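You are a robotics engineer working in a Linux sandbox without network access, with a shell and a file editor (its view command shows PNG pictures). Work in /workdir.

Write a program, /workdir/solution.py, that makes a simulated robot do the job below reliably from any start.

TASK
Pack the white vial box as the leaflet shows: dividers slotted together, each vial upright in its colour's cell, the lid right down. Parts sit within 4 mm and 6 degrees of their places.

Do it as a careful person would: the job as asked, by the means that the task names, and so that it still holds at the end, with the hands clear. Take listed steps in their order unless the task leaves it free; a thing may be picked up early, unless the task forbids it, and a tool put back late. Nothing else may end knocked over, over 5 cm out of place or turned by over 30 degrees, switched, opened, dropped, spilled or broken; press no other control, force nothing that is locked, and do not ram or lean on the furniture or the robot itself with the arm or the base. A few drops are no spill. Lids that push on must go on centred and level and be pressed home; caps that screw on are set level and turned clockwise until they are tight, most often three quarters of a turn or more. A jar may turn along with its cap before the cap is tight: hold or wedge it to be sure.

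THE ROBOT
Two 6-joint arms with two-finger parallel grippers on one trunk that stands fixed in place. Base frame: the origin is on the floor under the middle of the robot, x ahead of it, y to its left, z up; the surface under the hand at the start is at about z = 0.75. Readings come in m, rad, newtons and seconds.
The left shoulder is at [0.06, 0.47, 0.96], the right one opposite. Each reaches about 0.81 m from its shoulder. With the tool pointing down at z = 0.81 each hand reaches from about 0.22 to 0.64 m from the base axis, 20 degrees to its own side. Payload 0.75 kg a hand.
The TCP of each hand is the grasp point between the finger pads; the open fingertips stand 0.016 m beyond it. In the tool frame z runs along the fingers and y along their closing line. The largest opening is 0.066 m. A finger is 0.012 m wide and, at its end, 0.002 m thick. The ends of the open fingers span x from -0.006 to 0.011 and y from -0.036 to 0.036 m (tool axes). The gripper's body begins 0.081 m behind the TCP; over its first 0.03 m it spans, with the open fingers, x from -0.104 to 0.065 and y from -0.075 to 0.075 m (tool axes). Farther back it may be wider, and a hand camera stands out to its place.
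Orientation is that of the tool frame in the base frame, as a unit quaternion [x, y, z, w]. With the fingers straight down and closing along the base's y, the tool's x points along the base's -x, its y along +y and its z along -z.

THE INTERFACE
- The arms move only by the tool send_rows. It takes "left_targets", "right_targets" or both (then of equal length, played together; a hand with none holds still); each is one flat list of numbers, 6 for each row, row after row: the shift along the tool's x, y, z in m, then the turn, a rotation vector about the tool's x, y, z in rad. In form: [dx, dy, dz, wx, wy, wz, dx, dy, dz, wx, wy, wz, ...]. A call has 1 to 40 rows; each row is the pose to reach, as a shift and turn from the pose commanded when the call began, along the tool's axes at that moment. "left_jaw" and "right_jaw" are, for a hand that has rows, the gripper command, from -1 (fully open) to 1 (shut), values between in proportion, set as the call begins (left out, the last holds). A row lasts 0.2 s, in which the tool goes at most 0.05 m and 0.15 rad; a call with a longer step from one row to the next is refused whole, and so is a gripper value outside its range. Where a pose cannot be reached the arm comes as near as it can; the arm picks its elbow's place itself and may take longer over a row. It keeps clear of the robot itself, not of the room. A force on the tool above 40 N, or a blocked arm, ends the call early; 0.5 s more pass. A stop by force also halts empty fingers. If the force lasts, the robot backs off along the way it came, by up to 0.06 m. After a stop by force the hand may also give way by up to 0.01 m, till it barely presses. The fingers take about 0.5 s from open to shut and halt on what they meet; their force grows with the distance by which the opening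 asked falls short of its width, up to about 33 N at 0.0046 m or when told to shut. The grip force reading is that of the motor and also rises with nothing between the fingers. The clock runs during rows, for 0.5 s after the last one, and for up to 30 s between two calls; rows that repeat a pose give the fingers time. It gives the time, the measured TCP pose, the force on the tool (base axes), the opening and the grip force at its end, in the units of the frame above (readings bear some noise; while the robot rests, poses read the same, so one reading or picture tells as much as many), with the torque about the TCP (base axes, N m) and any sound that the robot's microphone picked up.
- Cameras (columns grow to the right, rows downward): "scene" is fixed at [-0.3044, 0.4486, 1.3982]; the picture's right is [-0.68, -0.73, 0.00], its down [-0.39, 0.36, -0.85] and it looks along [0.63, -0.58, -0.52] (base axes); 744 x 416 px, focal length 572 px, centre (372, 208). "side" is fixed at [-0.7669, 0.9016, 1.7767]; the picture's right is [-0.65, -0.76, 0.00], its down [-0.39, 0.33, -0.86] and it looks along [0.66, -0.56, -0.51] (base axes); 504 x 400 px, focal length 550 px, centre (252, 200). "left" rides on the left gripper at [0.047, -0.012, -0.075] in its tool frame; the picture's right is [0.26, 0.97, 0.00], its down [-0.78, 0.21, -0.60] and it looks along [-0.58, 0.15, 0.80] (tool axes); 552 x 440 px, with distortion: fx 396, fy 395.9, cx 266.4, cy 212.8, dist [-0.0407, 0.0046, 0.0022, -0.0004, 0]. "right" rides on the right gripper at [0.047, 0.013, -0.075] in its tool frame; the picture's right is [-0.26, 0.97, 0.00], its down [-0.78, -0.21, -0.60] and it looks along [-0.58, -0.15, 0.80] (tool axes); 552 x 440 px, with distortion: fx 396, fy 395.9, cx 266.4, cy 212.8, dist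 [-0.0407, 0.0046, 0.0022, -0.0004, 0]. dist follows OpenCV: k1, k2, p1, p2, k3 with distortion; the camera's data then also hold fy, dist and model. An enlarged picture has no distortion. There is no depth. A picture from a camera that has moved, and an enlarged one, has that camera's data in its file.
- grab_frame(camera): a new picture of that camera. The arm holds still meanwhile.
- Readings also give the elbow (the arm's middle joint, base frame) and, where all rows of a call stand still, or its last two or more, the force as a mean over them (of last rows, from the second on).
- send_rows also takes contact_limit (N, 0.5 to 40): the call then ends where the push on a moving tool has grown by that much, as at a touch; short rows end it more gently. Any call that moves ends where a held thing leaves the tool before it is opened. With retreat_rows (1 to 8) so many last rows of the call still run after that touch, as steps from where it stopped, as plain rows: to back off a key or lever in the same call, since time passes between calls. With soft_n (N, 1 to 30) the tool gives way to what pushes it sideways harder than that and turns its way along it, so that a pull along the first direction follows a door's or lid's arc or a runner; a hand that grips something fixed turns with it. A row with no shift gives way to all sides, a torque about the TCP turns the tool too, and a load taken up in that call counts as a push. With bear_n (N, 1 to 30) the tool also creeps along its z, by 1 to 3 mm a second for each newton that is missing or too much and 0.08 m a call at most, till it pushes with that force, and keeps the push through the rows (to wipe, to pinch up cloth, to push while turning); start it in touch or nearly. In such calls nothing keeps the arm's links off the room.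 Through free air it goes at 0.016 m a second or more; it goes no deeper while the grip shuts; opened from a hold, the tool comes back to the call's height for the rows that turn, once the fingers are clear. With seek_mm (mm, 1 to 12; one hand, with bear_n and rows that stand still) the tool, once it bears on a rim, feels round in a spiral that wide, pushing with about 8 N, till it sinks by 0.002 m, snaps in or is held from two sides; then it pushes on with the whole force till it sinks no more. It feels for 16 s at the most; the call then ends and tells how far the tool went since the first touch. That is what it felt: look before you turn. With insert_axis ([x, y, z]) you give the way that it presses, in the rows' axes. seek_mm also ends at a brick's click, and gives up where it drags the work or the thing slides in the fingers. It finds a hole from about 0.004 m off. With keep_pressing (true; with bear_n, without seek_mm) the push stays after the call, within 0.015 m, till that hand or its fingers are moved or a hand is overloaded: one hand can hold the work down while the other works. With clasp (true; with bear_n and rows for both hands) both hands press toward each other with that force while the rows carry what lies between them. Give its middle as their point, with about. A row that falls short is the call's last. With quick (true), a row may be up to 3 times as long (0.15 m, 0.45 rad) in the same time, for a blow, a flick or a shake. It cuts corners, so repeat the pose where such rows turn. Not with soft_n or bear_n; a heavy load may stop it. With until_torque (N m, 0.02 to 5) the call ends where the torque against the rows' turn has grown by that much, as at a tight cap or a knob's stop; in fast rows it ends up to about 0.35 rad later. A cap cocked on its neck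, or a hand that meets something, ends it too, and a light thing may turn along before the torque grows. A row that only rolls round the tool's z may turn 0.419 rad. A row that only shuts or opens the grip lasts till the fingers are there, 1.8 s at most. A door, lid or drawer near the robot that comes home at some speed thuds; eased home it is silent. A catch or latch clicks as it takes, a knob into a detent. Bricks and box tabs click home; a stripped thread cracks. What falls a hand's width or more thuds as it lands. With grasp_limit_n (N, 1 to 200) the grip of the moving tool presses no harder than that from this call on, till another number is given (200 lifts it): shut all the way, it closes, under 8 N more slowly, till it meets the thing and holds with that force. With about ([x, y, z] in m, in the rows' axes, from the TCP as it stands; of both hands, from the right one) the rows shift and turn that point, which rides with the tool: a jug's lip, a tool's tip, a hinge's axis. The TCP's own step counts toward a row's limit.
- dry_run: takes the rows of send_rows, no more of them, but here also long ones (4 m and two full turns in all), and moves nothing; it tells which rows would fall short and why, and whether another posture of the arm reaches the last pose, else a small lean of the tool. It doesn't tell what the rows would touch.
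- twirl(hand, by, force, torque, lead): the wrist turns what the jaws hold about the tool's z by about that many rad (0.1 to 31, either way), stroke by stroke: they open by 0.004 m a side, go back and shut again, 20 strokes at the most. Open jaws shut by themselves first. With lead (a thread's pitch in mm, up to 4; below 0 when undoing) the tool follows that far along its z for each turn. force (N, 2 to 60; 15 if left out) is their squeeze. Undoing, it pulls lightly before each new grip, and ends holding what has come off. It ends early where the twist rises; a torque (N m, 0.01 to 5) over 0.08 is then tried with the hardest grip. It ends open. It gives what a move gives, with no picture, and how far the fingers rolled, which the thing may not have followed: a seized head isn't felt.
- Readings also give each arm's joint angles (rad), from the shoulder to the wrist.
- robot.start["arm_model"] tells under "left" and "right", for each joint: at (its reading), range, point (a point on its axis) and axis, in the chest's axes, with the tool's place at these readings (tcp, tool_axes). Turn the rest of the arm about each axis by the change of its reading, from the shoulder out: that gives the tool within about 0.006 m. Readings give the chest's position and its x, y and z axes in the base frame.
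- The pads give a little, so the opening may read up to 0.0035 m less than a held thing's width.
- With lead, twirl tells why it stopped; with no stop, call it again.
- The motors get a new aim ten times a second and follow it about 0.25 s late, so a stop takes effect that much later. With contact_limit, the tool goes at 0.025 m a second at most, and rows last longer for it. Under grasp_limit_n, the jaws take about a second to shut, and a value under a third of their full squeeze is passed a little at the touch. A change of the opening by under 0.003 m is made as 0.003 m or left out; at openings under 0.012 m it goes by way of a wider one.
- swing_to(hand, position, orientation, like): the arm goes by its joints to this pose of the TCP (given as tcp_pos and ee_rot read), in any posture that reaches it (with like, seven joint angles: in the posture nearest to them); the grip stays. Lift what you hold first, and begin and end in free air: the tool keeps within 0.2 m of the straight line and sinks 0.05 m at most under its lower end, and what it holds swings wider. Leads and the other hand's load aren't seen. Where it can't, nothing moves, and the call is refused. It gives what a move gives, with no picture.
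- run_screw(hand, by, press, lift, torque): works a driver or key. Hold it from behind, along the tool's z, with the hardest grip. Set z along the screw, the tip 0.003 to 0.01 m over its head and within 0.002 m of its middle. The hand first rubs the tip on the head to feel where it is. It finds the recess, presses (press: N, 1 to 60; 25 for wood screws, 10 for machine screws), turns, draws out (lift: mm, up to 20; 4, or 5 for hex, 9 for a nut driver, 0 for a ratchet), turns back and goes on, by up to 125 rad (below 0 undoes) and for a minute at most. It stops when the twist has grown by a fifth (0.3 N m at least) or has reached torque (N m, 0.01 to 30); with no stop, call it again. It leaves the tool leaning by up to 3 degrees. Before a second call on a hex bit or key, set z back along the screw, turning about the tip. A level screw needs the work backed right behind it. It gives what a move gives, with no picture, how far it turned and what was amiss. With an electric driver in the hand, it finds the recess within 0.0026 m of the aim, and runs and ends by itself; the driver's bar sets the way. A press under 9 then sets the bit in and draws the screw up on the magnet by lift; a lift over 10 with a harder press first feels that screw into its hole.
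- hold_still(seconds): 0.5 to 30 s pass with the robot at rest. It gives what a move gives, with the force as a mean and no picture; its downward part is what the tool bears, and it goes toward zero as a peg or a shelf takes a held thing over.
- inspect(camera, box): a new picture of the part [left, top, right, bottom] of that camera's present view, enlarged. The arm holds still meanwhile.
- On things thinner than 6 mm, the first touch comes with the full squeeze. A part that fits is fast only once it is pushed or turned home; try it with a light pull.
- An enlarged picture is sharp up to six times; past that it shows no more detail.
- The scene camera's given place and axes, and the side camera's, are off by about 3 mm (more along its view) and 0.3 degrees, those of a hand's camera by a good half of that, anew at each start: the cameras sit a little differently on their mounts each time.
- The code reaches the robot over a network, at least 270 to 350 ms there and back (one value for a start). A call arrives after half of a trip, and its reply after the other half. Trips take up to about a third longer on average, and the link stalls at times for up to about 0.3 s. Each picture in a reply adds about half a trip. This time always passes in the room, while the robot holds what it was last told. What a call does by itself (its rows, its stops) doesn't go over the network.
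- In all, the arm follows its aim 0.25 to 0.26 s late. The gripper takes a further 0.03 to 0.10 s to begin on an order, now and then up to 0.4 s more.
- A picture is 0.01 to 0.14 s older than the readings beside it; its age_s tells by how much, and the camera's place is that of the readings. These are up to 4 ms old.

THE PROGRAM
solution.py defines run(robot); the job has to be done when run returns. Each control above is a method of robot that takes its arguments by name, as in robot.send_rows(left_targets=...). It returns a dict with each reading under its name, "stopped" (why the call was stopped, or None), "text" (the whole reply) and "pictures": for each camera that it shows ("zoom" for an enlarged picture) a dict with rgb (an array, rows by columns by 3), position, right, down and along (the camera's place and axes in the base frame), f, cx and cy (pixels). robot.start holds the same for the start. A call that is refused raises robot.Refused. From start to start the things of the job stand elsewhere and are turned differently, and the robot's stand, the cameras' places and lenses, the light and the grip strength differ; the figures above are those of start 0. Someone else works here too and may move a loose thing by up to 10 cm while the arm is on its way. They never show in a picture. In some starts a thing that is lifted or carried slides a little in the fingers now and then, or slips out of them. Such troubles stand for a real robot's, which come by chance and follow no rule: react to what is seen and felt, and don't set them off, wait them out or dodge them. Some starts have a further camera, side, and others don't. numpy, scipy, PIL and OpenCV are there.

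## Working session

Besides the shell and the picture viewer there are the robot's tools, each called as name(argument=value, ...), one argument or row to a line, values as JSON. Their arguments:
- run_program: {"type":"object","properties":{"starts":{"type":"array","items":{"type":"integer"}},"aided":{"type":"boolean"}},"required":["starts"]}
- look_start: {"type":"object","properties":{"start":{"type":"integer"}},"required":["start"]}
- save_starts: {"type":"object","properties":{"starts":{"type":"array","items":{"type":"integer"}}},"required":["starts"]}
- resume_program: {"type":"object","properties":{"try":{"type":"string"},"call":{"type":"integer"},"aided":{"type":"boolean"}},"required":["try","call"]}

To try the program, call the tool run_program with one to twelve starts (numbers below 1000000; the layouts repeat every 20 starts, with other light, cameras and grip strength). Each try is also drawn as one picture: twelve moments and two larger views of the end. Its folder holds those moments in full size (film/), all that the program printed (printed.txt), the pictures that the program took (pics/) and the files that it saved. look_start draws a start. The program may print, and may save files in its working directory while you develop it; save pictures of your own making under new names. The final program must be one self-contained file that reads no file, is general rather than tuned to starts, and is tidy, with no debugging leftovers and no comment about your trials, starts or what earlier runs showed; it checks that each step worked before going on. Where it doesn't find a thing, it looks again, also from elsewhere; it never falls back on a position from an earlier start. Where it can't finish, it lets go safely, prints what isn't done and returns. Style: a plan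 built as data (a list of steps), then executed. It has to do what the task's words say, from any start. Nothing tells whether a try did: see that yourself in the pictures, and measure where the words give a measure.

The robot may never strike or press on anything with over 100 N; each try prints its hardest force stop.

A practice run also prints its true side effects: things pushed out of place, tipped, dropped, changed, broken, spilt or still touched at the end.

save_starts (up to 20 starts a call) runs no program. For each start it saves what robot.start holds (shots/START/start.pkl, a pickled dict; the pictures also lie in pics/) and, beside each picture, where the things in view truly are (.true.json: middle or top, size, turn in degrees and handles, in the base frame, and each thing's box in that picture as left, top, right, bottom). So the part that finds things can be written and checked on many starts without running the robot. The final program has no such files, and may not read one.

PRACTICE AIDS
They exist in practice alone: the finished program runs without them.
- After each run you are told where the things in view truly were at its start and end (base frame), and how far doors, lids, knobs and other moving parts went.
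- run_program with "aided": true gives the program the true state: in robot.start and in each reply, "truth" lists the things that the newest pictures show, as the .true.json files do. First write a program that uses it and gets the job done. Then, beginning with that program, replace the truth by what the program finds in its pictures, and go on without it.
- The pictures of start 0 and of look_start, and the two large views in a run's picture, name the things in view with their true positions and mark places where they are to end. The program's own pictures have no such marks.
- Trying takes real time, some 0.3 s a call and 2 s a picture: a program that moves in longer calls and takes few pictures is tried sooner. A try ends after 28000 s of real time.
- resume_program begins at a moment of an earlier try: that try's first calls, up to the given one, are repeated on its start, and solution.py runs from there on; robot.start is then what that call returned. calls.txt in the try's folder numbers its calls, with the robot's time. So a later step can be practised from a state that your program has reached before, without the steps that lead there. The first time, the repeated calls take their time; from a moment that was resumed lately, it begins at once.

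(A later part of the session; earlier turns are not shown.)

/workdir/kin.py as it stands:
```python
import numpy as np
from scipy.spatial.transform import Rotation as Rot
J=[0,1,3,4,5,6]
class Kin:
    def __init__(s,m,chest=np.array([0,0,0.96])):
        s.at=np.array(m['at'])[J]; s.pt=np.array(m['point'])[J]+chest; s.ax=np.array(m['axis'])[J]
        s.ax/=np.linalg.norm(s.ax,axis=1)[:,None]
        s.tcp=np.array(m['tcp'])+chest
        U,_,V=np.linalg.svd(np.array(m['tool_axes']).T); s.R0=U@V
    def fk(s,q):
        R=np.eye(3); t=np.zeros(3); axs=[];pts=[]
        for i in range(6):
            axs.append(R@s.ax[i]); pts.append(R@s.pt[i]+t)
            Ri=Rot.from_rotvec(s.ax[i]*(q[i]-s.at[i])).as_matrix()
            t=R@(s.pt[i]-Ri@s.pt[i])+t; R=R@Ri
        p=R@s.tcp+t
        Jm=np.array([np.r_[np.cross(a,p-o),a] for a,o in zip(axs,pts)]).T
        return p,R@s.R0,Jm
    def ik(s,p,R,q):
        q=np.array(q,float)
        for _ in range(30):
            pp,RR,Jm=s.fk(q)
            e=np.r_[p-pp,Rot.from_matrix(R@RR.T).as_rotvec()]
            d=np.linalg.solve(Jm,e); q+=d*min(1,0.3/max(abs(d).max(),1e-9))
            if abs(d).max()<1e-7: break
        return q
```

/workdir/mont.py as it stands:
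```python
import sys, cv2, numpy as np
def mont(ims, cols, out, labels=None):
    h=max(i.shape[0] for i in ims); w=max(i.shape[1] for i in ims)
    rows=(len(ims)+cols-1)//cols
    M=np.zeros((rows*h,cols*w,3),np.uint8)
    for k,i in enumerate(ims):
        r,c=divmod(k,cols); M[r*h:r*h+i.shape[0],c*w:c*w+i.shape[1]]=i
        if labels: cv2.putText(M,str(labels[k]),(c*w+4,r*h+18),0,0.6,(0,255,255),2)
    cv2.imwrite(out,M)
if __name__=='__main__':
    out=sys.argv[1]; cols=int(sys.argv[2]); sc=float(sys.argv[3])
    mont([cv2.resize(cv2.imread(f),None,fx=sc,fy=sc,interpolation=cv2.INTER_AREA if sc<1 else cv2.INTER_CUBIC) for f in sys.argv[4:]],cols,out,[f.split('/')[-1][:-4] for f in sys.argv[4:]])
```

```bash
cd /workdir && cat src/10_geometry.py src/20_shapes.py
```

```text
import functools
import itertools

import cv2
import numpy as np
from scipy.ndimage import gaussian_filter1d
from scipy.spatial import ConvexHull
from scipy.spatial.transform import Rotation

MM = 0.001
DEG = np.pi / 180
UP = np.array([0.0, 0.0, 1.0])


# ---------------------------------------------------------------- poses (4 x 4 matrices)

def pose(position=(0, 0, 0), axes=np.eye(3)):
    matrix = np.eye(4)
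    matrix[:3, :3], matrix[:3, 3] = axes, position
    return matrix


def shift(x=0.0, y=0.0, z=0.0):
    return pose((x, y, z))


def turn(x=0.0, y=0.0, z=0.0):
    return pose(axes=Rotation.from_rotvec((x, y, z)).as_matrix())


def inv(matrix):
    return pose(-matrix[:3, :3].T @ matrix[:3, 3], matrix[:3, :3].T)


def from_step(step):
    return shift(*step[:3]) @ turn(*step[3:])


def to_step(matrix):
    return np.r_[matrix[:3, 3], Rotation.from_matrix(matrix[:3, :3]).as_rotvec()]


def apply(matrix, points):
    return np.asarray(points) @ matrix[:3, :3].T + matrix[:3, 3]


def unit(vectors):
    vectors = np.asarray(vectors, float)
    return vectors / np.maximum(np.linalg.norm(vectors, axis=-1, keepdims=True), 1e-12)


def square_up(axes):
    left, _, right = np.linalg.svd(axes)
    return left @ right


def heading(matrix):
    return np.arctan2(matrix[1, 0], matrix[0, 0])


def lean(matrix):
    return np.arccos(np.clip(matrix[2, 2], -1, 1))


def wrap(angle, period=2 * np.pi):
    return (angle + period / 2) % period - period / 2


def spread(xy=0.0, z=0.0, tilt=0.0, yaw=0.0):
    """Doubt about a pose along and about its own axes, given in mm and degrees."""
    return np.array([xy * MM, xy * MM, z * MM, tilt * DEG, tilt * DEG, yaw * DEG])


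# ---------------------------------------------------------------- shapes of the things

class Shape:
    """Straight edges to look for, and convex solids that hide what lies behind them. Built in mm."""

    def __init__(self):
        self.edges, self.solids = [], []

    def line(self, start, end, bright=(0, 0, 0), kind="", facing=None):
        """An edge; bright points to its lighter side, and it counts only as seen from facing."""
        start, end = np.array(start, float) * MM, np.array(end, float) * MM
        count = max(1, round(np.linalg.norm(end - start) / (4 * MM)))
        for k in range(count):
            self.edges.append((start + (end - start) * (k + 0.5) / count, (end - start) * 0.42 / count,
                               np.array(bright, float), np.zeros(3) if facing is None else unit(facing), kind))

    def frame(self, half_x, half_y, z, outward=0, upward=0, kind="", facing=None):
        """A level rectangle of edges; facing is (outward, upward) for each of its sides."""
        for nx, ny in ((1, 0), (-1, 0), (0, 1), (0, -1)):
            middle, along = np.array([nx * half_x, ny * half_y, z]), np.array([ny * half_x, nx * half_y, 0])
            self.line(middle - along, middle + along, (nx * outward, ny * outward, upward), kind + "xy"[ny != 0],
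                      None if facing is None else (nx * facing[0], ny * facing[0], facing[1]))

    def solid(self, corners):
        planes = ConvexHull(np.array(corners, float) * MM).equations
        self.solids.append(np.unique(planes.round(7), axis=0))

    def block(self, xs, ys, zs):
        self.solid(list(itertools.product(xs, ys, zs)))

    def outline(self, eye):
        """Points on the edges, half the stretch that each stands for, its lighter side and its kind."""
        if not hasattr(self, "table"):
            self.table = [np.array(column) for column in zip(*self.edges)]
        points, along, bright, facing, kind = self.table
        keep = ((unit(eye - points) * facing).sum(1) > 0) | ~facing.any(1)
        return points[keep], along[keep], bright[keep], kind[keep]


class Box(Shape):
    """The open box. Its origin is under the middle of its floor, and its label looks along -y."""

    INNER, NECK, OUTER = (53, 26), (55.1, 28.1), (58, 30.9)
    FLOOR, SHOULDER, TOP = 3.1, 34, 56

    def __init__(self):
        super().__init__()
        (ix, iy), (nx, ny), (ox, oy), top, bevel = self.INNER, self.NECK, self.OUTER, self.TOP, self.TOP - 2.05
        self.frame(ix, iy, top, outward=1, kind="rim")
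        self.frame(ix + 0.9, iy + 0.9, top, kind="rim")
        self.frame(nx, ny, bevel, kind="rim")
        self.frame(nx, ny, self.SHOULDER, outward=1, kind="neck")
        self.frame(ox, oy, self.SHOULDER, kind="outside")
        self.frame(ox, oy, 0, kind="outside")
        self.frame(ix, iy, self.SHOULDER, upward=-1, kind="inside")
        self.frame(ix, iy, self.FLOOR, kind="inside")
        for a, b in itertools.product((1, -1), repeat=2):
            self.line((a * nx, b * ny, self.SHOULDER), (a * nx, b * ny, bevel), kind="neck")
            self.line((a * ox, b * oy, 0), (a * ox, b * oy, self.SHOULDER), kind="outside")
        for a in (1, -1):
            wall = ((0, 0), (0, top), (0.9, top), (2.1, bevel), (2.1, 0))
            self.solid([(a * (ix + out), y, z) for y in (-ny, ny) for out, z in wall])
            self.solid([(x, a * (iy + out), z) for x in (-nx, nx) for out, z in wall])
            self.block((a * ix, a * ox), (-oy, oy), (0, self.SHOULDER))
            self.block((-ox, ox), (a * iy, a * oy), (0, self.SHOULDER))
            self.line((a * 40.1, -31, 6.8), (a * 40.1, -31, 27), (a, 0, 0), "label", (0, -1, 0))
        self.line((-40.1, -31, 6.8), (40.1, -31, 6.8), (0, 0, -1), "label", (0, -1, 0))
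        self.line((-40.1, -31, 27), (40.1, -31, 27), (0, 0, 1), "label", (0, -1, 0))


class Divider(Shape):
    """A card that stands on its origin, along x. The long one has slots up, a short one its slot down."""

    HEIGHT, HALF_THICK, SLOT = 50, 1.05, 1.4

    def __init__(self, half, slots_up):
        super().__init__()
        self.half = half * MM
        top, thick, slot = self.HEIGHT, self.HALF_THICK, self.SLOT
        rim = [(half, 0), (half, top - 1.5), (half - 1.5, top)]
        for x in slots_up:
            rim += [(x + slot + 2.4, top), (x + slot, top - 3), (x + slot, 24.6),
                    (x - slot, 24.6), (x - slot, top - 3), (x - slot - 2.4, top)]
        rim += [(1.5 - half, top), (-half, top - 1.5), (-half, 0)]
        if not slots_up:
            rim += [(-slot, 0), (-slot, 25.3), (slot, 25.3), (slot, 0)]
        for (xa, za), (xb, zb) in zip(rim, rim[1:] + rim[:1]):
            upper = min(za, zb) >= top - 3
            for side in (1, -1):
                self.line((xa, side * thick, za), (xb, side * thick, zb), (0, -side * upper, upper * 0.2),
                          "top" if upper else "side")
        cuts, faces = [half + slot, *(slots_up or [0]), -half - slot], (-thick, thick)
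        if slots_up:
            self.block((-half, half), faces, (0, 24.6))
        else:
            self.block((1.5 - half, half - 1.5), faces, (25.3, top))
        for right, left in zip(cuts, cuts[1:]):
            self.block((left + slot, right - slot), faces, (0, top - 3))
            self.block((left + slot + 2.4, right - slot - 2.4), faces, (0, top))


class Holder(Shape):
    """The plate with a pair of rails for each divider: x, y and half the rails' length."""

    SEATS = ((-20, -10, 30), (-66, -75, 15.9), (0, -75, 15.9), (66, -75, 15.9))
    HALF, TOP = (100, 110), 5

    def __init__(self):
        super().__init__()
        self.frame(*self.HALF, self.TOP - 0.5, outward=1, kind="plate")
        for (x, y, half), side in itertools.product(self.SEATS, (1, -1)):
            near, far, top = y + side * 1.5, y + side * 6.4, self.TOP + 13.3
            self.block((x - half, x + half), (near, far), (self.TOP, top))
            for across, z in ((near, top), (far, top), (far, self.TOP)):
                self.line((x - half, across, z), (x + half, across, z), kind="rail")


class Lid(Shape):
    """The lid, with its origin in the middle of its open side."""

    HALF, HEIGHT = (58, 30.9), 51.1

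    def __init__(self):
        super().__init__()
        (x, y), top = self.HALF, self.HEIGHT
        self.block((-x, x), (-y, y), (0, top))
        self.frame(x, y, top, kind="top")
        self.frame(x, y, 0, kind="foot")
        self.frame(44.38, 20.38, top + 0.1, outward=1, kind="print", facing=(0, 1))
        self.frame(43.62, 19.62, top + 0.1, outward=-1, kind="print", facing=(0, 1))
        for a, b in itertools.product((1, -1), repeat=2):
            self.line((a * x, b * y, 0), (a * x, b * y, top), kind="corner")


class Vial(Shape):
    """A vial that stands on its origin. Its edges are rings, and its flanks as the eye sees them."""

    RADIUS, CAP, HEIGHT = 11.2, 10.25, 78
    RINGS = ((4, 78.05, -1, "cap"), (9.5, 78, 0, "cap"), (CAP, 77.1, 0, "cap"), (CAP, 69.5, 0, "cap"),
             (RADIUS, 55.8, 0, "label"), (RADIUS, 19.5, 0, "label"), (11, 1.5, 0, "foot"))
    FLANKS = ((11, (5, 9, 13, 17), "foot"), (RADIUS, range(22, 55, 4), "label"), (CAP, (72, 75), "cap"))

    def __init__(self):
        super().__init__()
        angles = np.linspace(0, 2 * np.pi, 20, endpoint=False)
        around = np.c_[np.cos(angles), np.sin(angles), 0 * angles]
        for profile in (((11, 1), (11, 60), (8, 66)), ((self.CAP, 69.5), (self.CAP, 77.1), (9.5, 78))):
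            self.solid(np.concatenate([around * radius + UP * z for radius, z in profile]))
        for (radius, z, bright, kind), out in itertools.product(self.RINGS, around):
            self.edges.append(((out * radius + UP * z) * MM, np.cross(UP, out) * radius * 0.09 * MM,
                               out * bright, np.zeros(3), kind))

    def outline(self, eye):
        flanks = []
        for (radius, heights, kind), side in itertools.product(self.FLANKS, (1, -1)):
            angle = np.arctan2(eye[1], eye[0]) + side * np.arccos(min(1, radius * MM / np.hypot(*eye[:2])))
            flanks += [(np.array([radius * np.cos(angle), radius * np.sin(angle), z]) * MM, UP * 1.5 * MM,
                        np.zeros(3), kind) for z in heights]
        return [np.concatenate([ring, flank]) for ring, flank in zip(super().outline(eye), zip(*flanks))]


class Hand(Shape):
    """The fingers at an opening and the gripper's body, in the tool frame."""

    TIP, PAD = 15.6, 3.4

    def __init__(self, gap):
        super().__init__()
        for side in (1, -1):
            tip, middle, root = (self.section(gap / MM, side, z) for z in (self.TIP, -20, -60))
            self.solid(tip + root)
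            for _ in range(3):
                self.line(tip[0], tip[1], (0, -side, 0))
            self.line(tip[0], middle[0], (-1, 0, 0))
            self.line(tip[2], middle[2], (0, side, 1))
            self.block((-30, 30), (side * (gap / MM / 2 + 3), side * (gap / MM / 2 + 42)), (-81, -43))
        self.block((-104, 30), (-75, 75), (-150, -81))

    @classmethod
    def section(cls, gap, side, z):
        """The corners of a finger's cross-section."""
        up = (cls.TIP - z) / 35
        back, front = -1.45 - 12.3 * up, 8.25 + 7 * up
        inner, outer = side * (gap / 2 + 3.3 * up), side * (gap / 2 + 2.3 + 15.4 * up)
        return [(back, inner, z), (front, inner, z), (front, outer, z), (back, outer, z)]


BOX, HOLDER, LID, VIAL = Box(), Holder(), Lid(), Vial()
LONG, SHORT = Divider(52.5, (27, 0, -27)), Divider(25.5, ())
hand_shape = functools.cache(Hand)
```

```bash
cd /workdir && cat src/30_vision.py
```

```text
# ---------------------------------------------------------------- fitting shapes to pictures

class Placed:
    """Something with a pose, and with the doubt about that pose that a fit may take up."""

    def __init__(self, place, doubt=None):
        self.place = place.copy()
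        self.doubt = np.zeros(6) if doubt is None else np.array(doubt, float)


class Body(Placed):
    """A shape at a pose. With a parent, the pose is given in the parent's frame."""

    def __init__(self, shape, place, doubt=None, parent=None, seen=True):
        super().__init__(place, doubt)
        self.shape, self.parent, self.seen = shape, parent, seen
        self.support, self.samples, self.error = 0.0, 0, np.full(6, np.inf)

    def world(self):
        return self.place if self.parent is None else self.parent.world() @ self.place


class View:
    """A picture without distortion, taken by a camera that is mounted on a body."""

    def __init__(self, picture, carrier, mount):
        self.rgb = np.asarray(picture["rgb"])
        self.f, self.centre = picture["f"], np.array([picture["cx"], picture["cy"]]) - 0.5
        self.size = np.array(self.rgb.shape[1::-1])
        self.carrier, self.mount = carrier, mount
        level = np.median(self.rgb) * 0.15 + 8
        self.tone = np.log(cv2.GaussianBlur(self.rgb.astype(np.float32), (0, 0), 0.6) + np.float32(level))

    def world(self):
        return self.carrier.world() @ self.mount

    def pixels(self, points):
        local = apply(inv(self.world()), points)
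        return self.f * local[..., :2] / np.maximum(local[..., 2:], 1e-3) + self.centre

    def inside(self, pixels, margin=0):
        return ((pixels >= margin) & (pixels <= self.size - 1 - margin)).all(-1)

    def on_plane(self, pixels, height):
        camera = self.world()
        rays = np.concatenate([(np.asarray(pixels) - self.centre) / self.f,
                               np.ones(np.shape(pixels)[:-1] + (1,))], -1) @ camera[:3, :3].T
        return camera[:3, 3] + rays * (height - camera[2, 3]) / np.minimum(rays[..., 2:], -1e-3)

    def sample(self, image, pixels):
        grid = pixels.reshape(len(pixels), -1, 2).astype(np.float32)
        values = cv2.remap(image, grid[..., 0], grid[..., 1], cv2.INTER_LINEAR, borderMode=cv2.BORDER_REPLICATE)
        return values.reshape(pixels.shape[:-1] + image.shape[2:])


def hidden(points, eye, body, margin):
    """Which of the points the body's solids, grown by the margin, hide from the eye."""
    back = inv(body.world())
    eye, rays = apply(back, eye), (points - eye) @ back[:3, :3].T
    result = np.zeros(len(points), bool)
    for planes in body.shape.solids:
        gap, rate = margin - planes[:, 3] - planes[:, :3] @ eye, rays @ planes[:, :3].T
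        cut = gap / np.where(np.abs(rate) < 1e-12, 1e-12, rate)
        enter = np.where(rate < 0, cut, 0).max(1)
        leave = np.where(rate >= 0, cut, 1).min(1)
        result |= enter < np.minimum(leave, 1)
    return result


def chain(body):
    return [] if body is None else [body] + chain(body.parent)


class Probes:
    """Short scans across the edges that one body should show in one view."""

    REACH = 48

    def __init__(self, view, body, bodies, free, doubt, margin):
        camera, place = view.world(), body.world()
        eye = camera[:3, 3]
        points, along, bright, kind = body.shape.outline(apply(inv(place), eye))
        points, along, bright = apply(place, points), along @ place[:3, :3].T, bright @ place[:3, :3].T
        keep = view.inside(view.pixels(points), 4) & (apply(inv(camera), points)[:, 2] > 0.02)
        for other in bodies:
            if keep.any() and other.shape is not None:
                keep[keep] = ~hidden(points[keep], eye, other, -0.1 * MM if other is body else margin)
        pixels = view.pixels(points)
        stretch = view.pixels(points + along) - pixels
        keep &= np.linalg.norm(stretch, axis=1) > 0.5
        points, bright, pixels, stretch, self.kind = (a[keep] for a in (points, bright, pixels, stretch, kind))
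        self.view, self.body, self.points, self.pixels, self.count = view, body, points, pixels, len(points)
        if not self.count:
            return
        self.normal = unit(stretch) @ np.array([[0, 1], [-1, 0]])
        self.weight = np.clip(np.linalg.norm(stretch, axis=1) / 4, 0.2, 1)
        local = apply(inv(camera), points)
        rate = np.c_[self.normal, -(self.normal * local[:, :2]).sum(1) / local[:, 2]] * view.f / local[:, 2:]
        rate = rate @ camera[:3, :3].T
        self.scale = np.linalg.norm(rate, axis=1)
        self.jacobian = np.zeros((self.count, 6 * len(free)))
        for k, item in enumerate(free):
            sign = (item in chain(body)) - (item in chain(view.carrier))
            if sign:
                frame = item.world()
                self.jacobian[:, 6 * k:6 * k + 6] = sign * np.c_[
                    rate @ frame[:3, :3], np.cross(points - frame[:3, 3], rate) @ frame[:3, :3]]
        self.range = np.linalg.norm(self.jacobian * doubt, axis=1)
        self.scan(stretch, np.sign((rate * bright).sum(1)))

    def scan(self, stretch, polarity):
        """Marks the steps in tone along each scan, with their strength and exact place."""
        offsets = np.arange(-self.REACH - 2, self.REACH + 3)
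        taps = np.linspace(-1, 1, 7)
        grid = (self.pixels[:, None, None] + offsets[None, :, None, None] * self.normal[:, None, None]
                + taps[None, None, :, None] * stretch[:, None, None])
        tone = self.view.sample(self.view.tone, grid)
        slopes = (tone[:, 2:] - tone[:, :-2]) / 2
        slope = slopes.mean(2)
        size = np.sqrt((slope ** 2).mean(2))
        steady = np.clip(size - 0.5 * slopes.mean(3).std(2), 0, None)
        before, middle, after = size[:, :-2], size[:, 1:-1], size[:, 2:]
        peak = (middle > before) & (middle >= after) & self.view.inside(grid[:, 2:-2, 3], 1)
        agrees = polarity[:, None] * slope[:, 1:-1].mean(2) >= 0
        strength = steady[:, 1:-1] ** 2
        self.strength = peak * np.where(agrees, 1, 0.15) * strength / (strength + 0.018 ** 2)
        self.offset = offsets[2:-2] + np.clip((before - after) / (2 * (before - 2 * middle + after) - 1e-9), -0.5, 0.5)


def search(probes, doubt, start, tries):
    """The step that lays the scans best on edges, found by climbing from many first guesses."""
    jacobian, strength, offset, weight, reach = (np.concatenate([getattr(p, name) for p in probes])
                                                 for name in ("jacobian", "strength", "offset", "weight", "range"))
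    jacobian = jacobian * doubt
    live = doubt > 0
    jacobian, start = jacobian[:, live], start[live] / doubt[live]
    count, width = strength.shape
    rows = np.arange(count)
    steps = np.random.default_rng(0).normal(size=(tries, live.sum())) * np.linspace(0, 1.3, tries)[:, None]
    widest = float(np.clip(np.median(reach) * 0.5, 1.5, 8)) if tries > 1 else 1.5
    outer = (jacobian[:, :, None] * jacobian[:, None, :]).reshape(count, -1)
    for blur in np.geomspace(widest, 0.9, 5):
        mass = gaussian_filter1d(strength, blur, axis=1, mode="constant") * blur * 2.5066
        target = gaussian_filter1d(strength * offset, blur, axis=1, mode="constant") * blur * 2.5066 / (mass + 1e-9)
        for _ in range(4):
            at = np.clip(np.rint(steps @ jacobian.T).astype(int) + width // 2, 0, width - 1)
            pull = weight * np.minimum(mass[rows, at], 1) / (blur ** 2 * 4)
            normal = (pull @ outer).reshape(len(steps), len(start), -1) + np.eye(len(start))
            steps = np.linalg.solve(normal, ((pull * target[rows, at]) @ jacobian - start)[..., None])[..., 0]
    at = np.clip(np.rint(steps @ jacobian.T).astype(int) + width // 2, 0, width - 1)
    hits = np.minimum(mass[rows, at], 1)
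    best = np.argmax(hits @ weight - 0.5 * ((steps + start) ** 2).sum(1))
    step, error = np.zeros(len(doubt)), np.zeros(len(doubt))
    step[live] = steps[best] * doubt[live]
    error[live] = np.sqrt(np.diag(np.linalg.inv(normal[best]))) * doubt[live]
    first = 0
    for probe in probes:
        probe.hits = hits[best, first:first + probe.count]
        probe.miss = (target[rows, at[best]] - jacobian @ steps[best])[first:first + probe.count]
        first += probe.count
    return step, error


def fit(views, bodies, tries=48):
    """Moves the doubtful bodies and camera carriers so that the shapes' edges meet the pictures'."""
    involved = [item for body in list(bodies) + [view.carrier for view in views] for item in chain(body)]
    free = [item for item in dict.fromkeys(involved) if item.doubt.any()]
    first = [item.place.copy() for item in free]
    doubt = np.concatenate([item.doubt for item in free])
    probes = []
    for attempt, margin in ((tries, 1.5 * MM), (max(tries // 3, 1), 1.0 * MM), (1, 0.7 * MM)):
        probes = [Probes(view, body, bodies, free, doubt, margin) for view in views for body in bodies
                  if body.seen and body.shape is not None]
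        probes = [probe for probe in probes if probe.count]
        if not probes:
            break
        gone = np.concatenate([to_step(inv(start) @ item.place) for start, item in zip(first, free)])
        step, error = search(probes, doubt, gone, attempt)
        for k, item in enumerate(free):
            item.place = item.place @ from_step(step[6 * k:6 * k + 6])
            item.error = error[6 * k:6 * k + 6]
    for body in bodies:
        own = [probe for probe in probes if probe.body is body]
        body.samples = sum(probe.weight.sum() for probe in own)
        body.support = sum(probe.hits @ probe.weight for probe in own) / max(body.samples, 1e-9)
    return probes
```

```bash
cd /workdir && cat src/40_arm.py x1.py build.py dev.py
```

```text
# ---------------------------------------------------------------- the arms

class Trouble(Exception):
    """A step did not go as it should."""


def about(axis, angle):
    cross = np.array([[0, -axis[2], axis[1]], [axis[2], 0, -axis[0]], [-axis[1], axis[0], 0]])
    return np.eye(3) + np.sin(angle) * cross + (1 - np.cos(angle)) * cross @ cross


def camera_pose(picture):
    return pose(picture["position"], square_up(np.array([picture[k] for k in ("right", "down", "along")]).T))


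class Arm:
    """One arm. Poses are true ones; what is read and what is commanded stay inside this class."""

    MOTORS = [0, 1, 3, 4, 5, 6]
    SAG = np.array([0, 0.043, 0.033, 0, 0, 0])                     # rad for each m of lever
    FRICTION = np.array([0.005, 0.012, 0.0065, 0.002, 0.002, 0.004])  # rad that a joint trails its aim
    STRAIGHT, OPEN = 0.195, 0.066

    def __init__(self, robot, side):
        self.robot, self.side = robot, side
        model, chest = robot.start["arm_model"][side], np.array(robot.start["chest position"])
        self.rest, points, axes, self.limits = (np.array(model[key], float)[self.MOTORS]
                                                for key in ("at", "point", "axis", "range"))
        self.points, self.axes = points + chest, unit(axes)
        self.tool = pose(model["tcp"] + chest, square_up(np.array(model["tool_axes"]).T))
        self.shoulder = self.points[1]
        self.offset, self.joints = np.zeros(6), self.rest
        self.hand = Body(None, np.eye(4), seen=False)
        self.take(robot.start)
        self.aim = self.read.copy()
        self.picture = robot.start["pictures"][side]
        self.given_mount = inv(self.read) @ camera_pose(self.picture)
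        self.mount = self.given_mount.copy()

    # kinematics

    def forward(self, joints):
        """The tool's pose at these joint angles, and how it moves with each of them."""
        axes, origin, lines, pivots = np.eye(3), np.zeros(3), [], []
        for axis, point, angle in zip(self.axes, self.points, joints - self.rest):
            lines.append(axes @ axis)
            pivots.append(axes @ point + origin)
            axes = axes @ about(axis, angle)
            origin = pivots[-1] - axes @ point
        tool = pose(origin, axes) @ self.tool
        return tool, np.c_[np.cross(lines, tool[:3, 3] - pivots), lines].T

    def refine(self, goal, joints):
        for _ in range(25):
            tool, jacobian = self.forward(joints)
            miss = np.r_[goal[:3, 3] - tool[:3, 3], tool[:3, :3] @ to_step(inv(tool) @ goal)[3:]]
            if np.abs(miss).max() < 1e-6:
                return joints
            step = np.linalg.solve(jacobian.T @ jacobian + 1e-8 * np.eye(6), jacobian.T @ miss)
            joints = joints + step * min(1, 0.4 / np.abs(step).max())
        return None

    def solve(self, goal, bend=0.3):
        """Joint angles for a pose, with the elbow up and bent by that much at least, or None."""
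        wrist, home = goal[:3, 3] - 0.2 * goal[:3, 2] - self.shoulder, self.points[4] - self.shoulder
        if np.linalg.norm(wrist) > 0.606:
            return None
        seed = np.array([self.rest[0], 0.3, 1.4, 0, 1.4, 0])
        seed[0] += self.axes[0, 2] * wrap(np.arctan2(wrist[1], wrist[0]) - np.arctan2(home[1], home[0]))
        seed[5] = heading(inv(self.forward(seed)[0]) @ goal)
        joints = self.refine(goal, seed)
        if joints is None:
            return None
        joints[5] = wrap(joints[5])
        inside = (joints > self.limits[:, 0] + 0.15).all() and (joints < self.limits[:, 1] - 0.15).all()
        return joints if inside and joints[2] > self.STRAIGHT + bend and joints[4] > 0.3 else None

    def command(self, joints, way):
        """The pose to ask for so that the joints, coming that way, get to these angles."""
        sag = -self.SAG * self.forward(joints)[1][2]
        return self.forward(joints - self.offset - sag + self.FRICTION * way)[0]

    # readings

    def take(self, reply):
        side = self.side
        self.gap, self.force = reply[side + "_finger_gap"], np.array(reply[side + "_ft_force"])
        self.hand.shape = hand_shape(round(self.gap, 4))
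        self.locate(pose(reply[side + "_tcp_pos"], Rotation.from_quat(reply[side + "_ee_rot"]).as_matrix()),
                    np.array(reply[side + "_joint angles"])[self.MOTORS])

    def locate(self, read, near):
        joints = self.refine(read, near)
        self.read, self.joints = read, near if joints is None else joints
        self.hand.place = self.forward(self.joints + self.offset)[0]

    @property
    def place(self):
        return self.hand.place

    def look(self, points=None, margin=12):
        """A picture from the hand's camera, enlarged to the given points."""
        height, width = self.picture["rgb"].shape[:2]
        box = np.array([0, 0, width, height])
        if points is not None:
            local = apply(inv(self.place @ self.mount), points)
            pixels = self.picture["f"] * local[:, :2] / np.maximum(local[:, 2:], 0.02)
            pixels = np.clip(pixels + (self.picture["cx"], self.picture["cy"]), 0, box[2:])
            middle = (pixels.min(0) + pixels.max(0)) / 2
            half = box[2:] / 2 * np.clip(((np.ptp(pixels, axis=0) + 2 * margin) / box[2:]).max(), 1 / 5, 1)
            middle = np.clip(middle, half, box[2:] - half)
            box = np.r_[middle - half, middle + half]
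        picture = self.robot.inspect(camera=self.side, box=[round(float(x)) for x in box])["pictures"]["zoom"]
        self.locate(camera_pose(picture) @ inv(self.given_mount), self.joints)
        view = View(picture, Body(self.hand.shape, self.place, seen=False), self.mount)
        view.arm, view.joints = self, self.joints
        return view

    # moves

    def send(self, aims, gap=None, **options):
        """Plays commanded poses, one for each row."""
        if gap is not None:
            options[self.side + "_jaw"] = float(np.clip(1 - 2 * gap / self.OPEN, -1, 1))
        for first in range(0, len(aims), 22):
            rows = [to_step(inv(self.aim) @ aim) for aim in aims[first:first + 22]]
            reply = self.robot.send_rows(**{self.side + "_targets": np.ravel(rows).tolist()}, **options)
            self.aim = aims[first:first + 22][-1]
            self.take(reply)
            if reply["stopped"]:
                self.recover()
                raise Trouble(f"the {self.side} arm was stopped: {reply['stopped']}")

    def swing(self, joints):
        """Goes by the joints through free air, which also makes the commanded pose known again."""
        self.aim = self.command(joints, 0)
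        self.take(self.robot.swing_to(hand=self.side, position=self.aim[:3, 3].tolist(), like=np.insert(
            joints, 2, 0).tolist(), orientation=Rotation.from_matrix(self.aim[:3, :3]).as_quat().tolist()))

    def recover(self):
        self.aim = self.command(self.joints + self.offset, 0)

    def move(self, *goals, pace=0.035, gap=None, lead=None):
        """Straight lines through the goals, with each joint's aim led by what its friction takes."""
        start, joints, aims = self.place, self.joints + self.offset, []
        stuck, way = joints, np.zeros(6)
        for goal in goals:
            end = self.solve(goal, 0.15)
            if end is None:
                raise Trouble(f"the {self.side} arm does not reach {goal[:3, 3].round(3)}")
            turning = max(np.abs(end - joints).max(), np.linalg.norm(to_step(inv(start) @ goal)[3:]))
            count = int(np.ceil(max(np.linalg.norm((goal - start)[:3, 3]) / pace, turning / min(0.1, 3 * pace), 1)))
            for part in np.arange(1, count + 1) / count:
                between = joints + (end - joints) * part
                exact = self.refine(pose(start[:3, 3] + (goal - start)[:3, 3] * part,
                                         self.forward(between)[0][:3, :3]), between)
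                between = between if exact is None else exact
                moves = np.abs(between - stuck) > 0.001
                way, stuck = np.where(moves, np.sign(between - stuck), way), np.where(moves, between, stuck)
                aims.append(self.command(between, way))
            start, joints = goal, end
        self.send(self.spaced(aims), gap)

    def spaced(self, aims):
        """The same poses, with rows put in where a step is too long."""
        rows = [self.aim]
        for aim in aims:
            last, step = rows[-1], to_step(inv(rows[-1]) @ aim)
            count = int(max(np.linalg.norm(step[:3]) / 0.047, np.linalg.norm(step[3:]) / 0.135)) + 1
            rows += [last @ from_step(step * k / count) for k in range(1, count + 1)]
        return rows[1:]

    def glide(self, way, pace=0.003):
        """Shifts the aim and leaves its orientation alone, which keeps the wrist from wandering."""
        count = int(np.linalg.norm(way) / pace) + 1
        self.send([shift(*(np.asarray(way) * k / count)) @ self.aim for k in range(1, count + 1)])

    def slant(self, goal):
        """A steep way down to a pose on which the waist, shoulder and elbow all keep turning."""
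        out = unit((goal[:3, 3] - self.shoulder) * (1, 1, 0))
        return -UP - 0.3 * out + 0.3 * np.cross(UP, out)

    def settle(self, goal, point=(0, 0, 0), within=0.4 * MM, over=()):
        """Comes down on a pose so that friction is taken up and a point of the tool is right over its place."""
        slant, trim = self.slant(goal), np.eye(4)
        for _ in range(3):
            self.move(*over, shift(*(-22 * MM * slant)) @ goal @ trim, shift(*(-9 * MM * slant)) @ goal @ trim,
                      pace=0.012 if not over else 0.03)
            over = ()
            for back in (5 * MM, 2 * MM, 0):
                self.glide(apply(goal, point) - back * slant - apply(self.place, point))
            miss = apply(goal, point) - apply(self.place, point)
            askew = to_step(inv(self.place) @ goal)[3:]
            if np.hypot(*miss[:2]) < within and np.linalg.norm(askew) < 25 * within:
                break
            trim = trim @ turn(*(askew * 0.7))
        return miss

    def grip(self, gap, force=200):
        """Opens or shuts the fingers where the hand stands."""
        self.send([self.aim] * 2, gap, grasp_limit_n=force)
import pickle
DOWN=pose(axes=np.diag([-1.,1,-1]))
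def run(robot):
    np.set_printoptions(precision=2,suppress=True,linewidth=200)
    arms={s:Arm(robot,s) for s in('left','right')}
    pics=[]
    r=robot.inspect(camera='left',box=[0,0,552,440]); print(r.keys())
    def st(x,y,z,yaw,pitch): return shift(x,y,z)@turn(z=yaw*DEG)@turn(y=pitch*DEG)@DOWN
    L,R=arms['left'],arms['right']
    for a,ps in((L,[(.27,.30,1.13,0,12)]),(R,[(.27,-.36,1.13,0,12),(.33,-.33,1.13,0,-3),(.29,-.10,1.11,0,8),(.25,-.36,1.1,0,0)]),(L,[(.29,.0,1.11,0,8),(.33,.2,1.13,0,0)])):
        for p in ps:
            g=st(*p); a.swing(a.solve(g)); print(p,to_step(inv(g)@a.place)/spread(1,1,1,1)); v=a.look()
    rng=np.random.default_rng(0); a=R
    for k in range(10):
        g=st(rng.uniform(.25,.42),rng.uniform(-.35,-.08),rng.uniform(.89,.92),rng.uniform(-100,100),0)
        if a.solve(g) is None: continue
        h=shift(z=.03)@g
        a.move(h); e0=to_step(inv(h)@a.place)/spread(1,1,1,1)
        t=robot.hold_still(seconds=1)['time_s']
        pt=(0,0,.06); m=a.settle(g,pt); t=robot.hold_still(seconds=.5)['time_s']-t
        o=[]
        for d in(3,3,10,30):
            a.glide((0,0,-d*MM)); o.append((apply(a.place,pt)-apply(g,pt))*1e3)
        p=apply(a.place,pt); a.move(shift(z=.02)@a.place,pace=.008); up=(apply(a.place,pt)-p)*1e3
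        print('move',e0,'settle',round(t,1),m*1e3,'glide',*o,'up',up)
        a.move(shift(z=.04)@a.place)
import glob,sys
s=''.join(open(f).read() for f in sorted(glob.glob('/workdir/src/*.py')))
for extra in sys.argv[1:]: s+='\n\n'+open(extra).read()
open('/workdir/solution.py','w').write(s)
import glob,json,cv2,numpy as np,sys,os
np.set_printoptions(precision=2,suppress=True,linewidth=200)
def load_src(upto='99'):
    g={}
    for f in sorted(glob.glob('/workdir/src/*.py')):
        if os.path.basename(f)[:2]<=upto: exec(compile(open(f).read(),f,'exec'),g)
    return g
G=load_src(); globals().update({k:v for k,v in G.items() if not k.startswith('__')})
from mont import mont
def pic(path):
    c=json.load(open(path[:-4]+'.json')); c['rgb']=cv2.imread(path)[...,::-1].copy(); return c
def campose(c): return pose(c['position'],square_up(np.array([c['right'],c['down'],c['along']]).T))
def draw(view,probes,sc=1):
    im=cv2.resize(np.clip(view.rgb[...,::-1]*1.0*150/np.percentile(view.rgb,80),0,255).astype(np.uint8),None,fx=sc,fy=sc,interpolation=cv2.INTER_CUBIC)
    for p in probes:
        if p.view is not view: continue
        for u,h in zip(p.pixels,p.hits):
            u=((u+.5)*sc-.5)*16
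            cv2.circle(im,(int(u[0]),int(u[1])),20,(0,255,0) if h>.4 else (0,0,255),-1,cv2.LINE_AA,4)
    return im
```

```bash
cd /workdir && cat cal3.py cal1.py lay.py geo3.py base.py; ls runs; ls shots/0 shots/0/pics; cat shots/0/pics/*scene.true.json | head -60
```

```text
from dev import *
import pickle
from kin import Kin
res=pickle.load(open('cal1.pkl','rb'))
S=spread(1,1,1,1)
def sk(v): return np.array([[0,-v[2],v[1]],[v[2],0,-v[0]],[-v[1],v[0],0]])
def solve(d,pri,use=None):
    ks={h:Kin(d['model'][h]) for h in('right','left')}; n=len(pri); x=np.zeros(3+2*n)
    P=np.r_[.0004,.0004,.005,pri,pri]
    for it in range(5):
        B=d['B']@shift(x[0],x[1])@turn(z=x[2]); H=np.diag(1/P**2); g=-x/P**2; E={'right':[],'left':[]}
        for m,l in enumerate(d['L']):
            h=l['side']; i=3+n*(h=='left'); y=x[i:i+n]; k=ks[h]
            p,R,Jm=k.fk(l['q']); gh=(Jm[:3]+np.cross(Jm[3:].T,-R[:,2]*.11-R[:,0]*.01).T)[2]
            p,R,Jm=k.fk(l['q']+y[:6]+y[15:21]*gh)
            T=shift(*y[12:15])@pose(p,R)@from_step(y[6:12]); W=T@l['rel']; e=to_step(inv(B)@W); o=W[:3,3]
            Jq=np.r_[Jm[:3]+np.cross(Jm[3:].T,o-p).T,Jm[3:]]
            Jt=np.block([[R,-sk(o-p)@R],[np.zeros((3,3)),R]])
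            A=np.zeros((6,len(x))); A[:,i:i+n]=np.kron(np.eye(2),B[:3,:3].T)@np.c_[Jq,Jt,np.eye(6)[:,:3],Jq*gh]
            A[0,0]=A[1,1]=A[5,2]=-1
            w=1/np.hypot(l['err'],spread(.15,.15,.03,.03))**2; E[h].append(e/S)
            if use is None or m in use: H+=A.T@(w[:,None]*A); g-=A.T@(w*e)
        x+=np.linalg.solve(H,g)
    return x,E
z=1e-7
modes={'off':np.r_[[.05]*6,[z]*15],'off+mountrot':np.r_[[.05]*6,[z]*3,[.004]*3,[z]*9],'off+mount':np.r_[[.05]*6,[.001]*3,[.004]*3,[z]*9],'off+base':np.r_[[.05]*6,[z]*6,[.005]*3,[z]*6],'off+sag':np.r_[[.05]*6,[z]*9,[.05]*6],'all':np.r_[[.05]*6,[.001]*3,[.004]*3,[.005]*3,[.05]*6]}
if __name__=='__main__':
 for mode,pri in modes.items():
  print(mode)
  for st,d in res.items():
    x,E=solve(d,pri)
    for i,h in enumerate(E):
        y=x[3+i*21:24+i*21]; print(st,h[0],'rms',np.sqrt(np.mean(np.square(E[h]),0)),np.round(y[:6]*1e3),np.round(y[6:12]/S,2) if pri[9]>z else '',np.round(y[12:15]*1e3,1) if pri[12]>z else '',np.round(y[16:20]*1e3) if pri[16]>z else '')
from dev import *
import pickle
from geo3 import undist
res={}
for st in(1,4,10,13):
    d=pickle.load(open(f'runs/008_start{st}/cal.pkl','rb')); s0=d['start']
    B=shift(*d['box']['centre'][:2],.75)@turn(z=d['box']['yaw']*DEG)
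    mounts={}
    for h in('left','right'):
        T=pose(s0[h+'_tcp_pos'],Rotation.from_quat(s0[h+'_ee_rot']).as_matrix()); c=s0['pictures'][h]
        M=inv(T)@campose(c)
        v=View(undist(c),Body(None,M),np.eye(4)); b=Body(Hand(.066),np.eye(4),spread(2,2.5,.15,.15)); fit([v],[b],100)
        mounts[h]=inv(b.place)@M; print(h,to_step(b.place)/spread(1,1,1,1),b.support)
    ims=[];L=[]
    for o in d['out']:
        h=o['side']; r=o['r']; T=pose(r[h+'_tcp_pos'],Rotation.from_quat(r[h+'_ee_rot']).as_matrix())
        hand=Body(Hand(.066),T,seen=False)
        v=View(o['pic'],hand,mounts[h])
        # coarse: orange label centroid, then fit
        best=None
        hsv=cv2.cvtColor(v.rgb,cv2.COLOR_RGB2HSV)
        for dx,dy in [(0,0)]+[(a,b) for a in(-.012,0,.012) for b in(-.012,0,.012) if a or b]:
            b=Body(BOX,shift(dx,dy,0)@B,spread(6,6,2,2)); fit([v],[b,hand],60)
            b.doubt=spread(3,3,2,2); pr=fit([v],[b,hand],30)
            if best is None or b.support>best[0].support: best=(b,pr)
            if b.support>.72: break
        b,pr=best
        L.append(dict(side=h,cmd=o['cmd'],dir=o['dir'],q=o['q'],T=T,rel=inv(T)@b.place,err=b.error,sup=b.support,f=r[h+'_ft_force']))
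        ims.append(cv2.resize(draw(v,pr),(276,221)))
    res[st]=dict(L=L,B=B,model=s0['arm_model'],mounts=mounts)
    print(st,np.round([l['sup'] for l in L],2))
    mont(ims[::2],7,f'v/c{st}.png')
pickle.dump(res,open('cal1.pkl','wb'))
import json,glob,numpy as np
def layout(i):
    seen=[]
    for f in glob.glob(f'/workdir/shots/{i}/pics/*.true.json'):
        for t in json.load(open(f))['things']:
            if not any(t['name']==s['name'] and t['centre']==s['centre'] for s in seen): seen.append(t)
    return seen
from dev import *
from geofit import geofit
import pickle
def fingers(p,gap=66):
    s=Shape(); g=gap/2+p['g']
    for a in(1,-1):
        def sec(z):
            k=(p['zt']-z)/35; xa=p['xa']+k*p['da']; xb=p['xb']+k*p['db']; t=p['t']+k*p['dt']; i=k*p['di']
            return [(xa,a*(g+i),z),(xb,a*(g+i),z),(xb,a*(g+t),z),(xa,a*(g+t),z)]
        tip,top=sec(p['zt']),sec(-20)
        s.solid(tip+sec(-60))
        for r in range(3): s.line(tip[0],tip[1],(0,-a,0),'tip')
        s.line(tip[0],top[0],(-1,0,0),'far'); s.line(tip[2],top[2],(0,a,1),'near')
    return s
p=dict(zt=14,xa=-1,xb=9,t=2.2,da=-10,db=7.5,dt=14.5,di=2.5,g=0)
def undist(c):
    K=np.array([[c['f'],0,c['cx']-.5],[0,c['fy'],c['cy']-.5],[0,0,1]]); K2=K.copy(); K2[1,1]=K2[0,0]
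    return {**c,'rgb':cv2.undistort(c['rgb'],K,np.array(c['dist']),None,K2)}
if __name__=='__main__':
    gs=[]
    for i in range(20):
        s=pickle.load(open(f'shots/{i}/start.pkl','rb'))
        for h in('left','right'):
            T=pose(s[h+'_tcp_pos'],Rotation.from_quat(s[h+'_ee_rot']).as_matrix()); c=s['pictures'][h]
            v=View(undist(c),Body(None,inv(T)@campose(c)),np.eye(4)); b=Body(fingers(p),np.eye(4),spread(2,2.5,.15,.15)); fit([v],[b],100); gs.append(([v],b))
    print('given mounts',np.std([to_step(g[0][0].world()) for g in gs[::2]],0)/spread(1,1,1,1),np.mean([to_step(g[0][0].world()) for g in gs[::2]],0)/spread(1,1,1,1),np.mean([to_step(g[0][0].world()) for g in gs[1::2]],0)/spread(1,1,1,1))
    for it in range(4):
        for g in gs: g[1].doubt=spread(.7,.7,.05,.05)
        for k in range(0,40,14): p,pr=geofit(fingers,p,dict(xa=.5,t=.3,da=1.5,db=.7,dt=.7,di=.7),gs[k:k+14],rounds=3,tries=6)
        for v,b in gs: b.shape=fingers(p); b.place=np.eye(4); b.doubt=spread(2,2.5,.15,.15); fit(v,[b],100)
        S=np.array([to_step(b.place)/spread(1,1,1,1) for _,b in gs]); m=np.median(S,0); p['xa']+=m[0]; p['xb']+=m[0]; p['zt']+=m[2]
        for v,b in gs: b.place=b.place@shift(-m[0]*MM,0,-m[2]*MM)
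    print(p)
    print(np.median(S[::2],0),S[::2].std(0),np.median(S[1::2],0),S[1::2].std(0),np.round([b.support for _,b in gs],2),np.mean([b.error for _,b in gs],0)/spread(1,1,1,1))
    print('finger in camera',np.std([to_step(inv(v[0].world())@b.place) for v,b in gs[::2]],0)/spread(1,1,1,1))
    mont([draw(v[0],pr)[:300] for v,b in gs[28:32]],2,'v/a.png')
import numpy as np, pickle, cv2, time
from scipy.spatial.transform import Rotation as Rot
LOG=[]
def slim(r): return {k:v for k,v in r.items() if k not in('pictures','text')}
class Arm:
    def __init__(s,robot,side):
        s.robot=robot; s.side=side; s.r=robot.start
        s.p=np.array(robot.start[side+'_tcp_pos']); s.R=Rot.from_quat(robot.start[side+'_ee_rot']).as_matrix()
        pic=robot.start['pictures'][side]
        s.cR=s.R.T@np.array([pic['right'],pic['down'],pic['along']]).T; s.cp=s.R.T@(pic['position']-s.p)
    def path(s,poses,tag='',**kw):
        rows=[]
        for p,R in poses:
            rows+=list(s.R.T@(p-s.p))+list(Rot.from_matrix(s.R.T@R).as_rotvec())
        r=s.robot.send_rows(**{s.side+'_targets':[float(x) for x in rows]},**kw)
        s.p,s.R=np.array(poses[-1][0]),poses[-1][1]; s.r=r
        LOG.append((tag,s.side,s.p,s.R,slim(r)))
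        if r['stopped']: print('STOP',tag,r['stopped'])
        return r
    def go(s,p,R,step=0.03,tag='',hold=0,**kw):
        p=np.array(p,float)
        w=Rot.from_matrix(s.R.T@R).as_rotvec()
        n=int(max(1,np.ceil(np.linalg.norm(p-s.p)/step),np.ceil(np.linalg.norm(w)/0.12)))
        return s.path([(s.p+(p-s.p)*k/n,s.R@Rot.from_rotvec(w*k/n).as_matrix()) for k in range(1,n+1)]+[(p,R)]*hold,tag,**kw)
    def aim(s,pt,R,dist,px=(0,-0.15)):
        d=s.cR@np.array([px[0],px[1],1.]); d/=np.linalg.norm(d)
        return np.array(pt)-R@(s.cp+d*dist)
def down(yaw=0,pitch=0): return Rot.from_euler('z',yaw,degrees=True).as_matrix()@Rot.from_euler('y',pitch,degrees=True).as_matrix()@np.diag([-1.,1,-1])
def proj(pic,P):
    d=np.atleast_2d(P)-pic['position']; z=d@pic['along']
    return np.c_[d@pic['right']/z*pic['f']+pic['cx'],d@pic['down']/z*pic['f']+pic['cy']]
def zoom(robot,cam,pic,P,m=10):
    u=proj(pic,P); h,w=pic['rgb'].shape[:2]
    b=[max(0,u[:,0].min()-m),max(0,u[:,1].min()-m),min(w,u[:,0].max()+m),min(h,u[:,1].max()+m)]
    return robot.inspect(camera=cam,box=[int(x) for x in b])['pictures']['zoom']
def corners(t):
    c=np.array([[x,y,z] for x in(-.5,.5) for y in(-.5,.5) for z in(-.5,.5)])*t['size']
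    return c@Rot.from_euler('z',t['yaw'],degrees=True).as_matrix().T+t['centre']
def things(r,name): return [t for t in r['truth'] if name in t['name']]
002_start10
003_start19
004_start10
005_start1
006_start13
006_start16
007_start1
008_start1
008_start10
008_start13
008_start4
009_start1
010_start4
011_start4
012_start11
012_start19
shots/0:
pics
start.pkl

shots/0/pics:
000_left.json
000_left.png
000_left.true.json
000_right.json
000_right.png
000_right.true.json
000_scene.json
000_scene.png
000_scene.true.json
000_side.json
000_side.png
000_side.true.json
{"time_s": 0.0, "things": [{"name": "white vial box", "centre": [0.365, -0.104, 0.778], "size": [0.116, 0.062, 0.056], "yaw": -65.0, "tilt": 0, "foot_top_z": [0.75, 0.806], "box": [318, 219, 375, 283]}, {"name": "long card divider", "centre": [0.303, -0.325, 0.78], "size": [0.105, 0.002, 0.05], "yaw": -87.0, "tilt": 0, "foot_top_z": [0.755, 0.805], "box": [434, 198, 469, 239]}, {"name": "short card divider", "centre": [0.236, -0.282, 0.78], "size": [0.051, 0.002, 0.05], "yaw": -87.0, "tilt": 0, "foot_top_z": [0.755, 0.805], "box": [455, 224, 474, 251]}, {"name": "short card divider", "centre": [0.239, -0.348, 0.78], "size": [0.051, 0.002, 0.05], "yaw": -87.0, "tilt": 0, "foot_top_z": [0.755, 0.805], "box": [476, 211, 494, 239]}, {"name": "short card divider", "centre": [0.242, -0.414, 0.78], "size": [0.051, 0.002, 0.05], "yaw": -87.0, "tilt": 0, "foot_top_z": [0.755, 0.805], "box": [495, 198, 513, 227]}, {"name": "white box lid", "centre": [0.405, -0.317, 0.78], "size": [0.116, 0.062, 0.051], "yaw": -83.0, "tilt": 0, "foot_top_z": [0.755, 0.806], "box": [384, 175, 441, 227]}, {"name": "red sealed vial", "centre": [0.372, 0.165, 0.793], "size": [0.022, 0.022, 0.078], "yaw": -90.0, "tilt": 0, "foot_top_z": [0.754, 0.832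], "box": [203, 284, 223, 323]}, {"name": "red sealed vial", "centre": [0.308, 0.115, 0.793], "size": [0.022, 0.022, 0.078], "yaw": -90.0, "tilt": 0, "foot_top_z": [0.754, 0.832], "box": [254, 290, 273, 329]}, {"name": "yellow sealed vial", "centre": [0.308, 0.215, 0.793], "size": [0.022, 0.022, 0.078], "yaw": -90.0, "tilt": 0, "foot_top_z": [0.754, 0.832], "box": [193, 321, 216, 362]}, {"name": "yellow sealed vial", "centre": [0.372, 0.065, 0.793], "size": [0.022, 0.022, 0.078], "yaw": -90.0, "tilt": 0, "foot_top_z": [0.754, 0.832], "box": [259, 258, 276, 295]}, {"name": "green sealed vial", "centre": [0.216, -0.127, 0.789], "size": [0.022, 0.022, 0.078], "yaw": -88.0, "tilt": 0, "foot_top_z": [0.75, 0.828], "box": [408, 254, 423, 280]}, {"name": "green sealed vial", "centre": [0.372, 0.215, 0.793], "size": [0.022, 0.022, 0.078], "yaw": -90.0, "tilt": 0, "foot_top_z": [0.754, 0.832], "box": [173, 299, 195, 339]}, {"name": "blue sealed vial", "centre": [0.372, 0.115, 0.793], "size": [0.022, 0.022, 0.078], "yaw": -90.0, "tilt": 0, "foot_top_z": [0.754, 0.832], "box": [232, 271, 250, 309]}, {"name": "blue sealed vial", "centre": [0.308, 0.165, 0.793], "size": [0.022, 0.022, 0.078], "yaw": -90.0, "tilt": 0, "foot_top_z": [0.754, 0.832], "box": [225, 305, 245, 345]}, {"name": "vial stand", "centre": [0.34, 0.14, 0.761], "size": [0.2, 0.12, 0.022], "yaw": -90.0, "tilt": 0, "foot_top_z": [0.75, 0.772], "box": [164, 278, 314, 386]}, {"name": "headspace cap", "centre": [0.555, -0.31, 0.821], "size": [0.021, 0.022, 0.011], "yaw": -90.0, "tilt": 0, "foot_top_z": [0.815, 0.826], "box": [358, 156, 367, 164]}]}
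```

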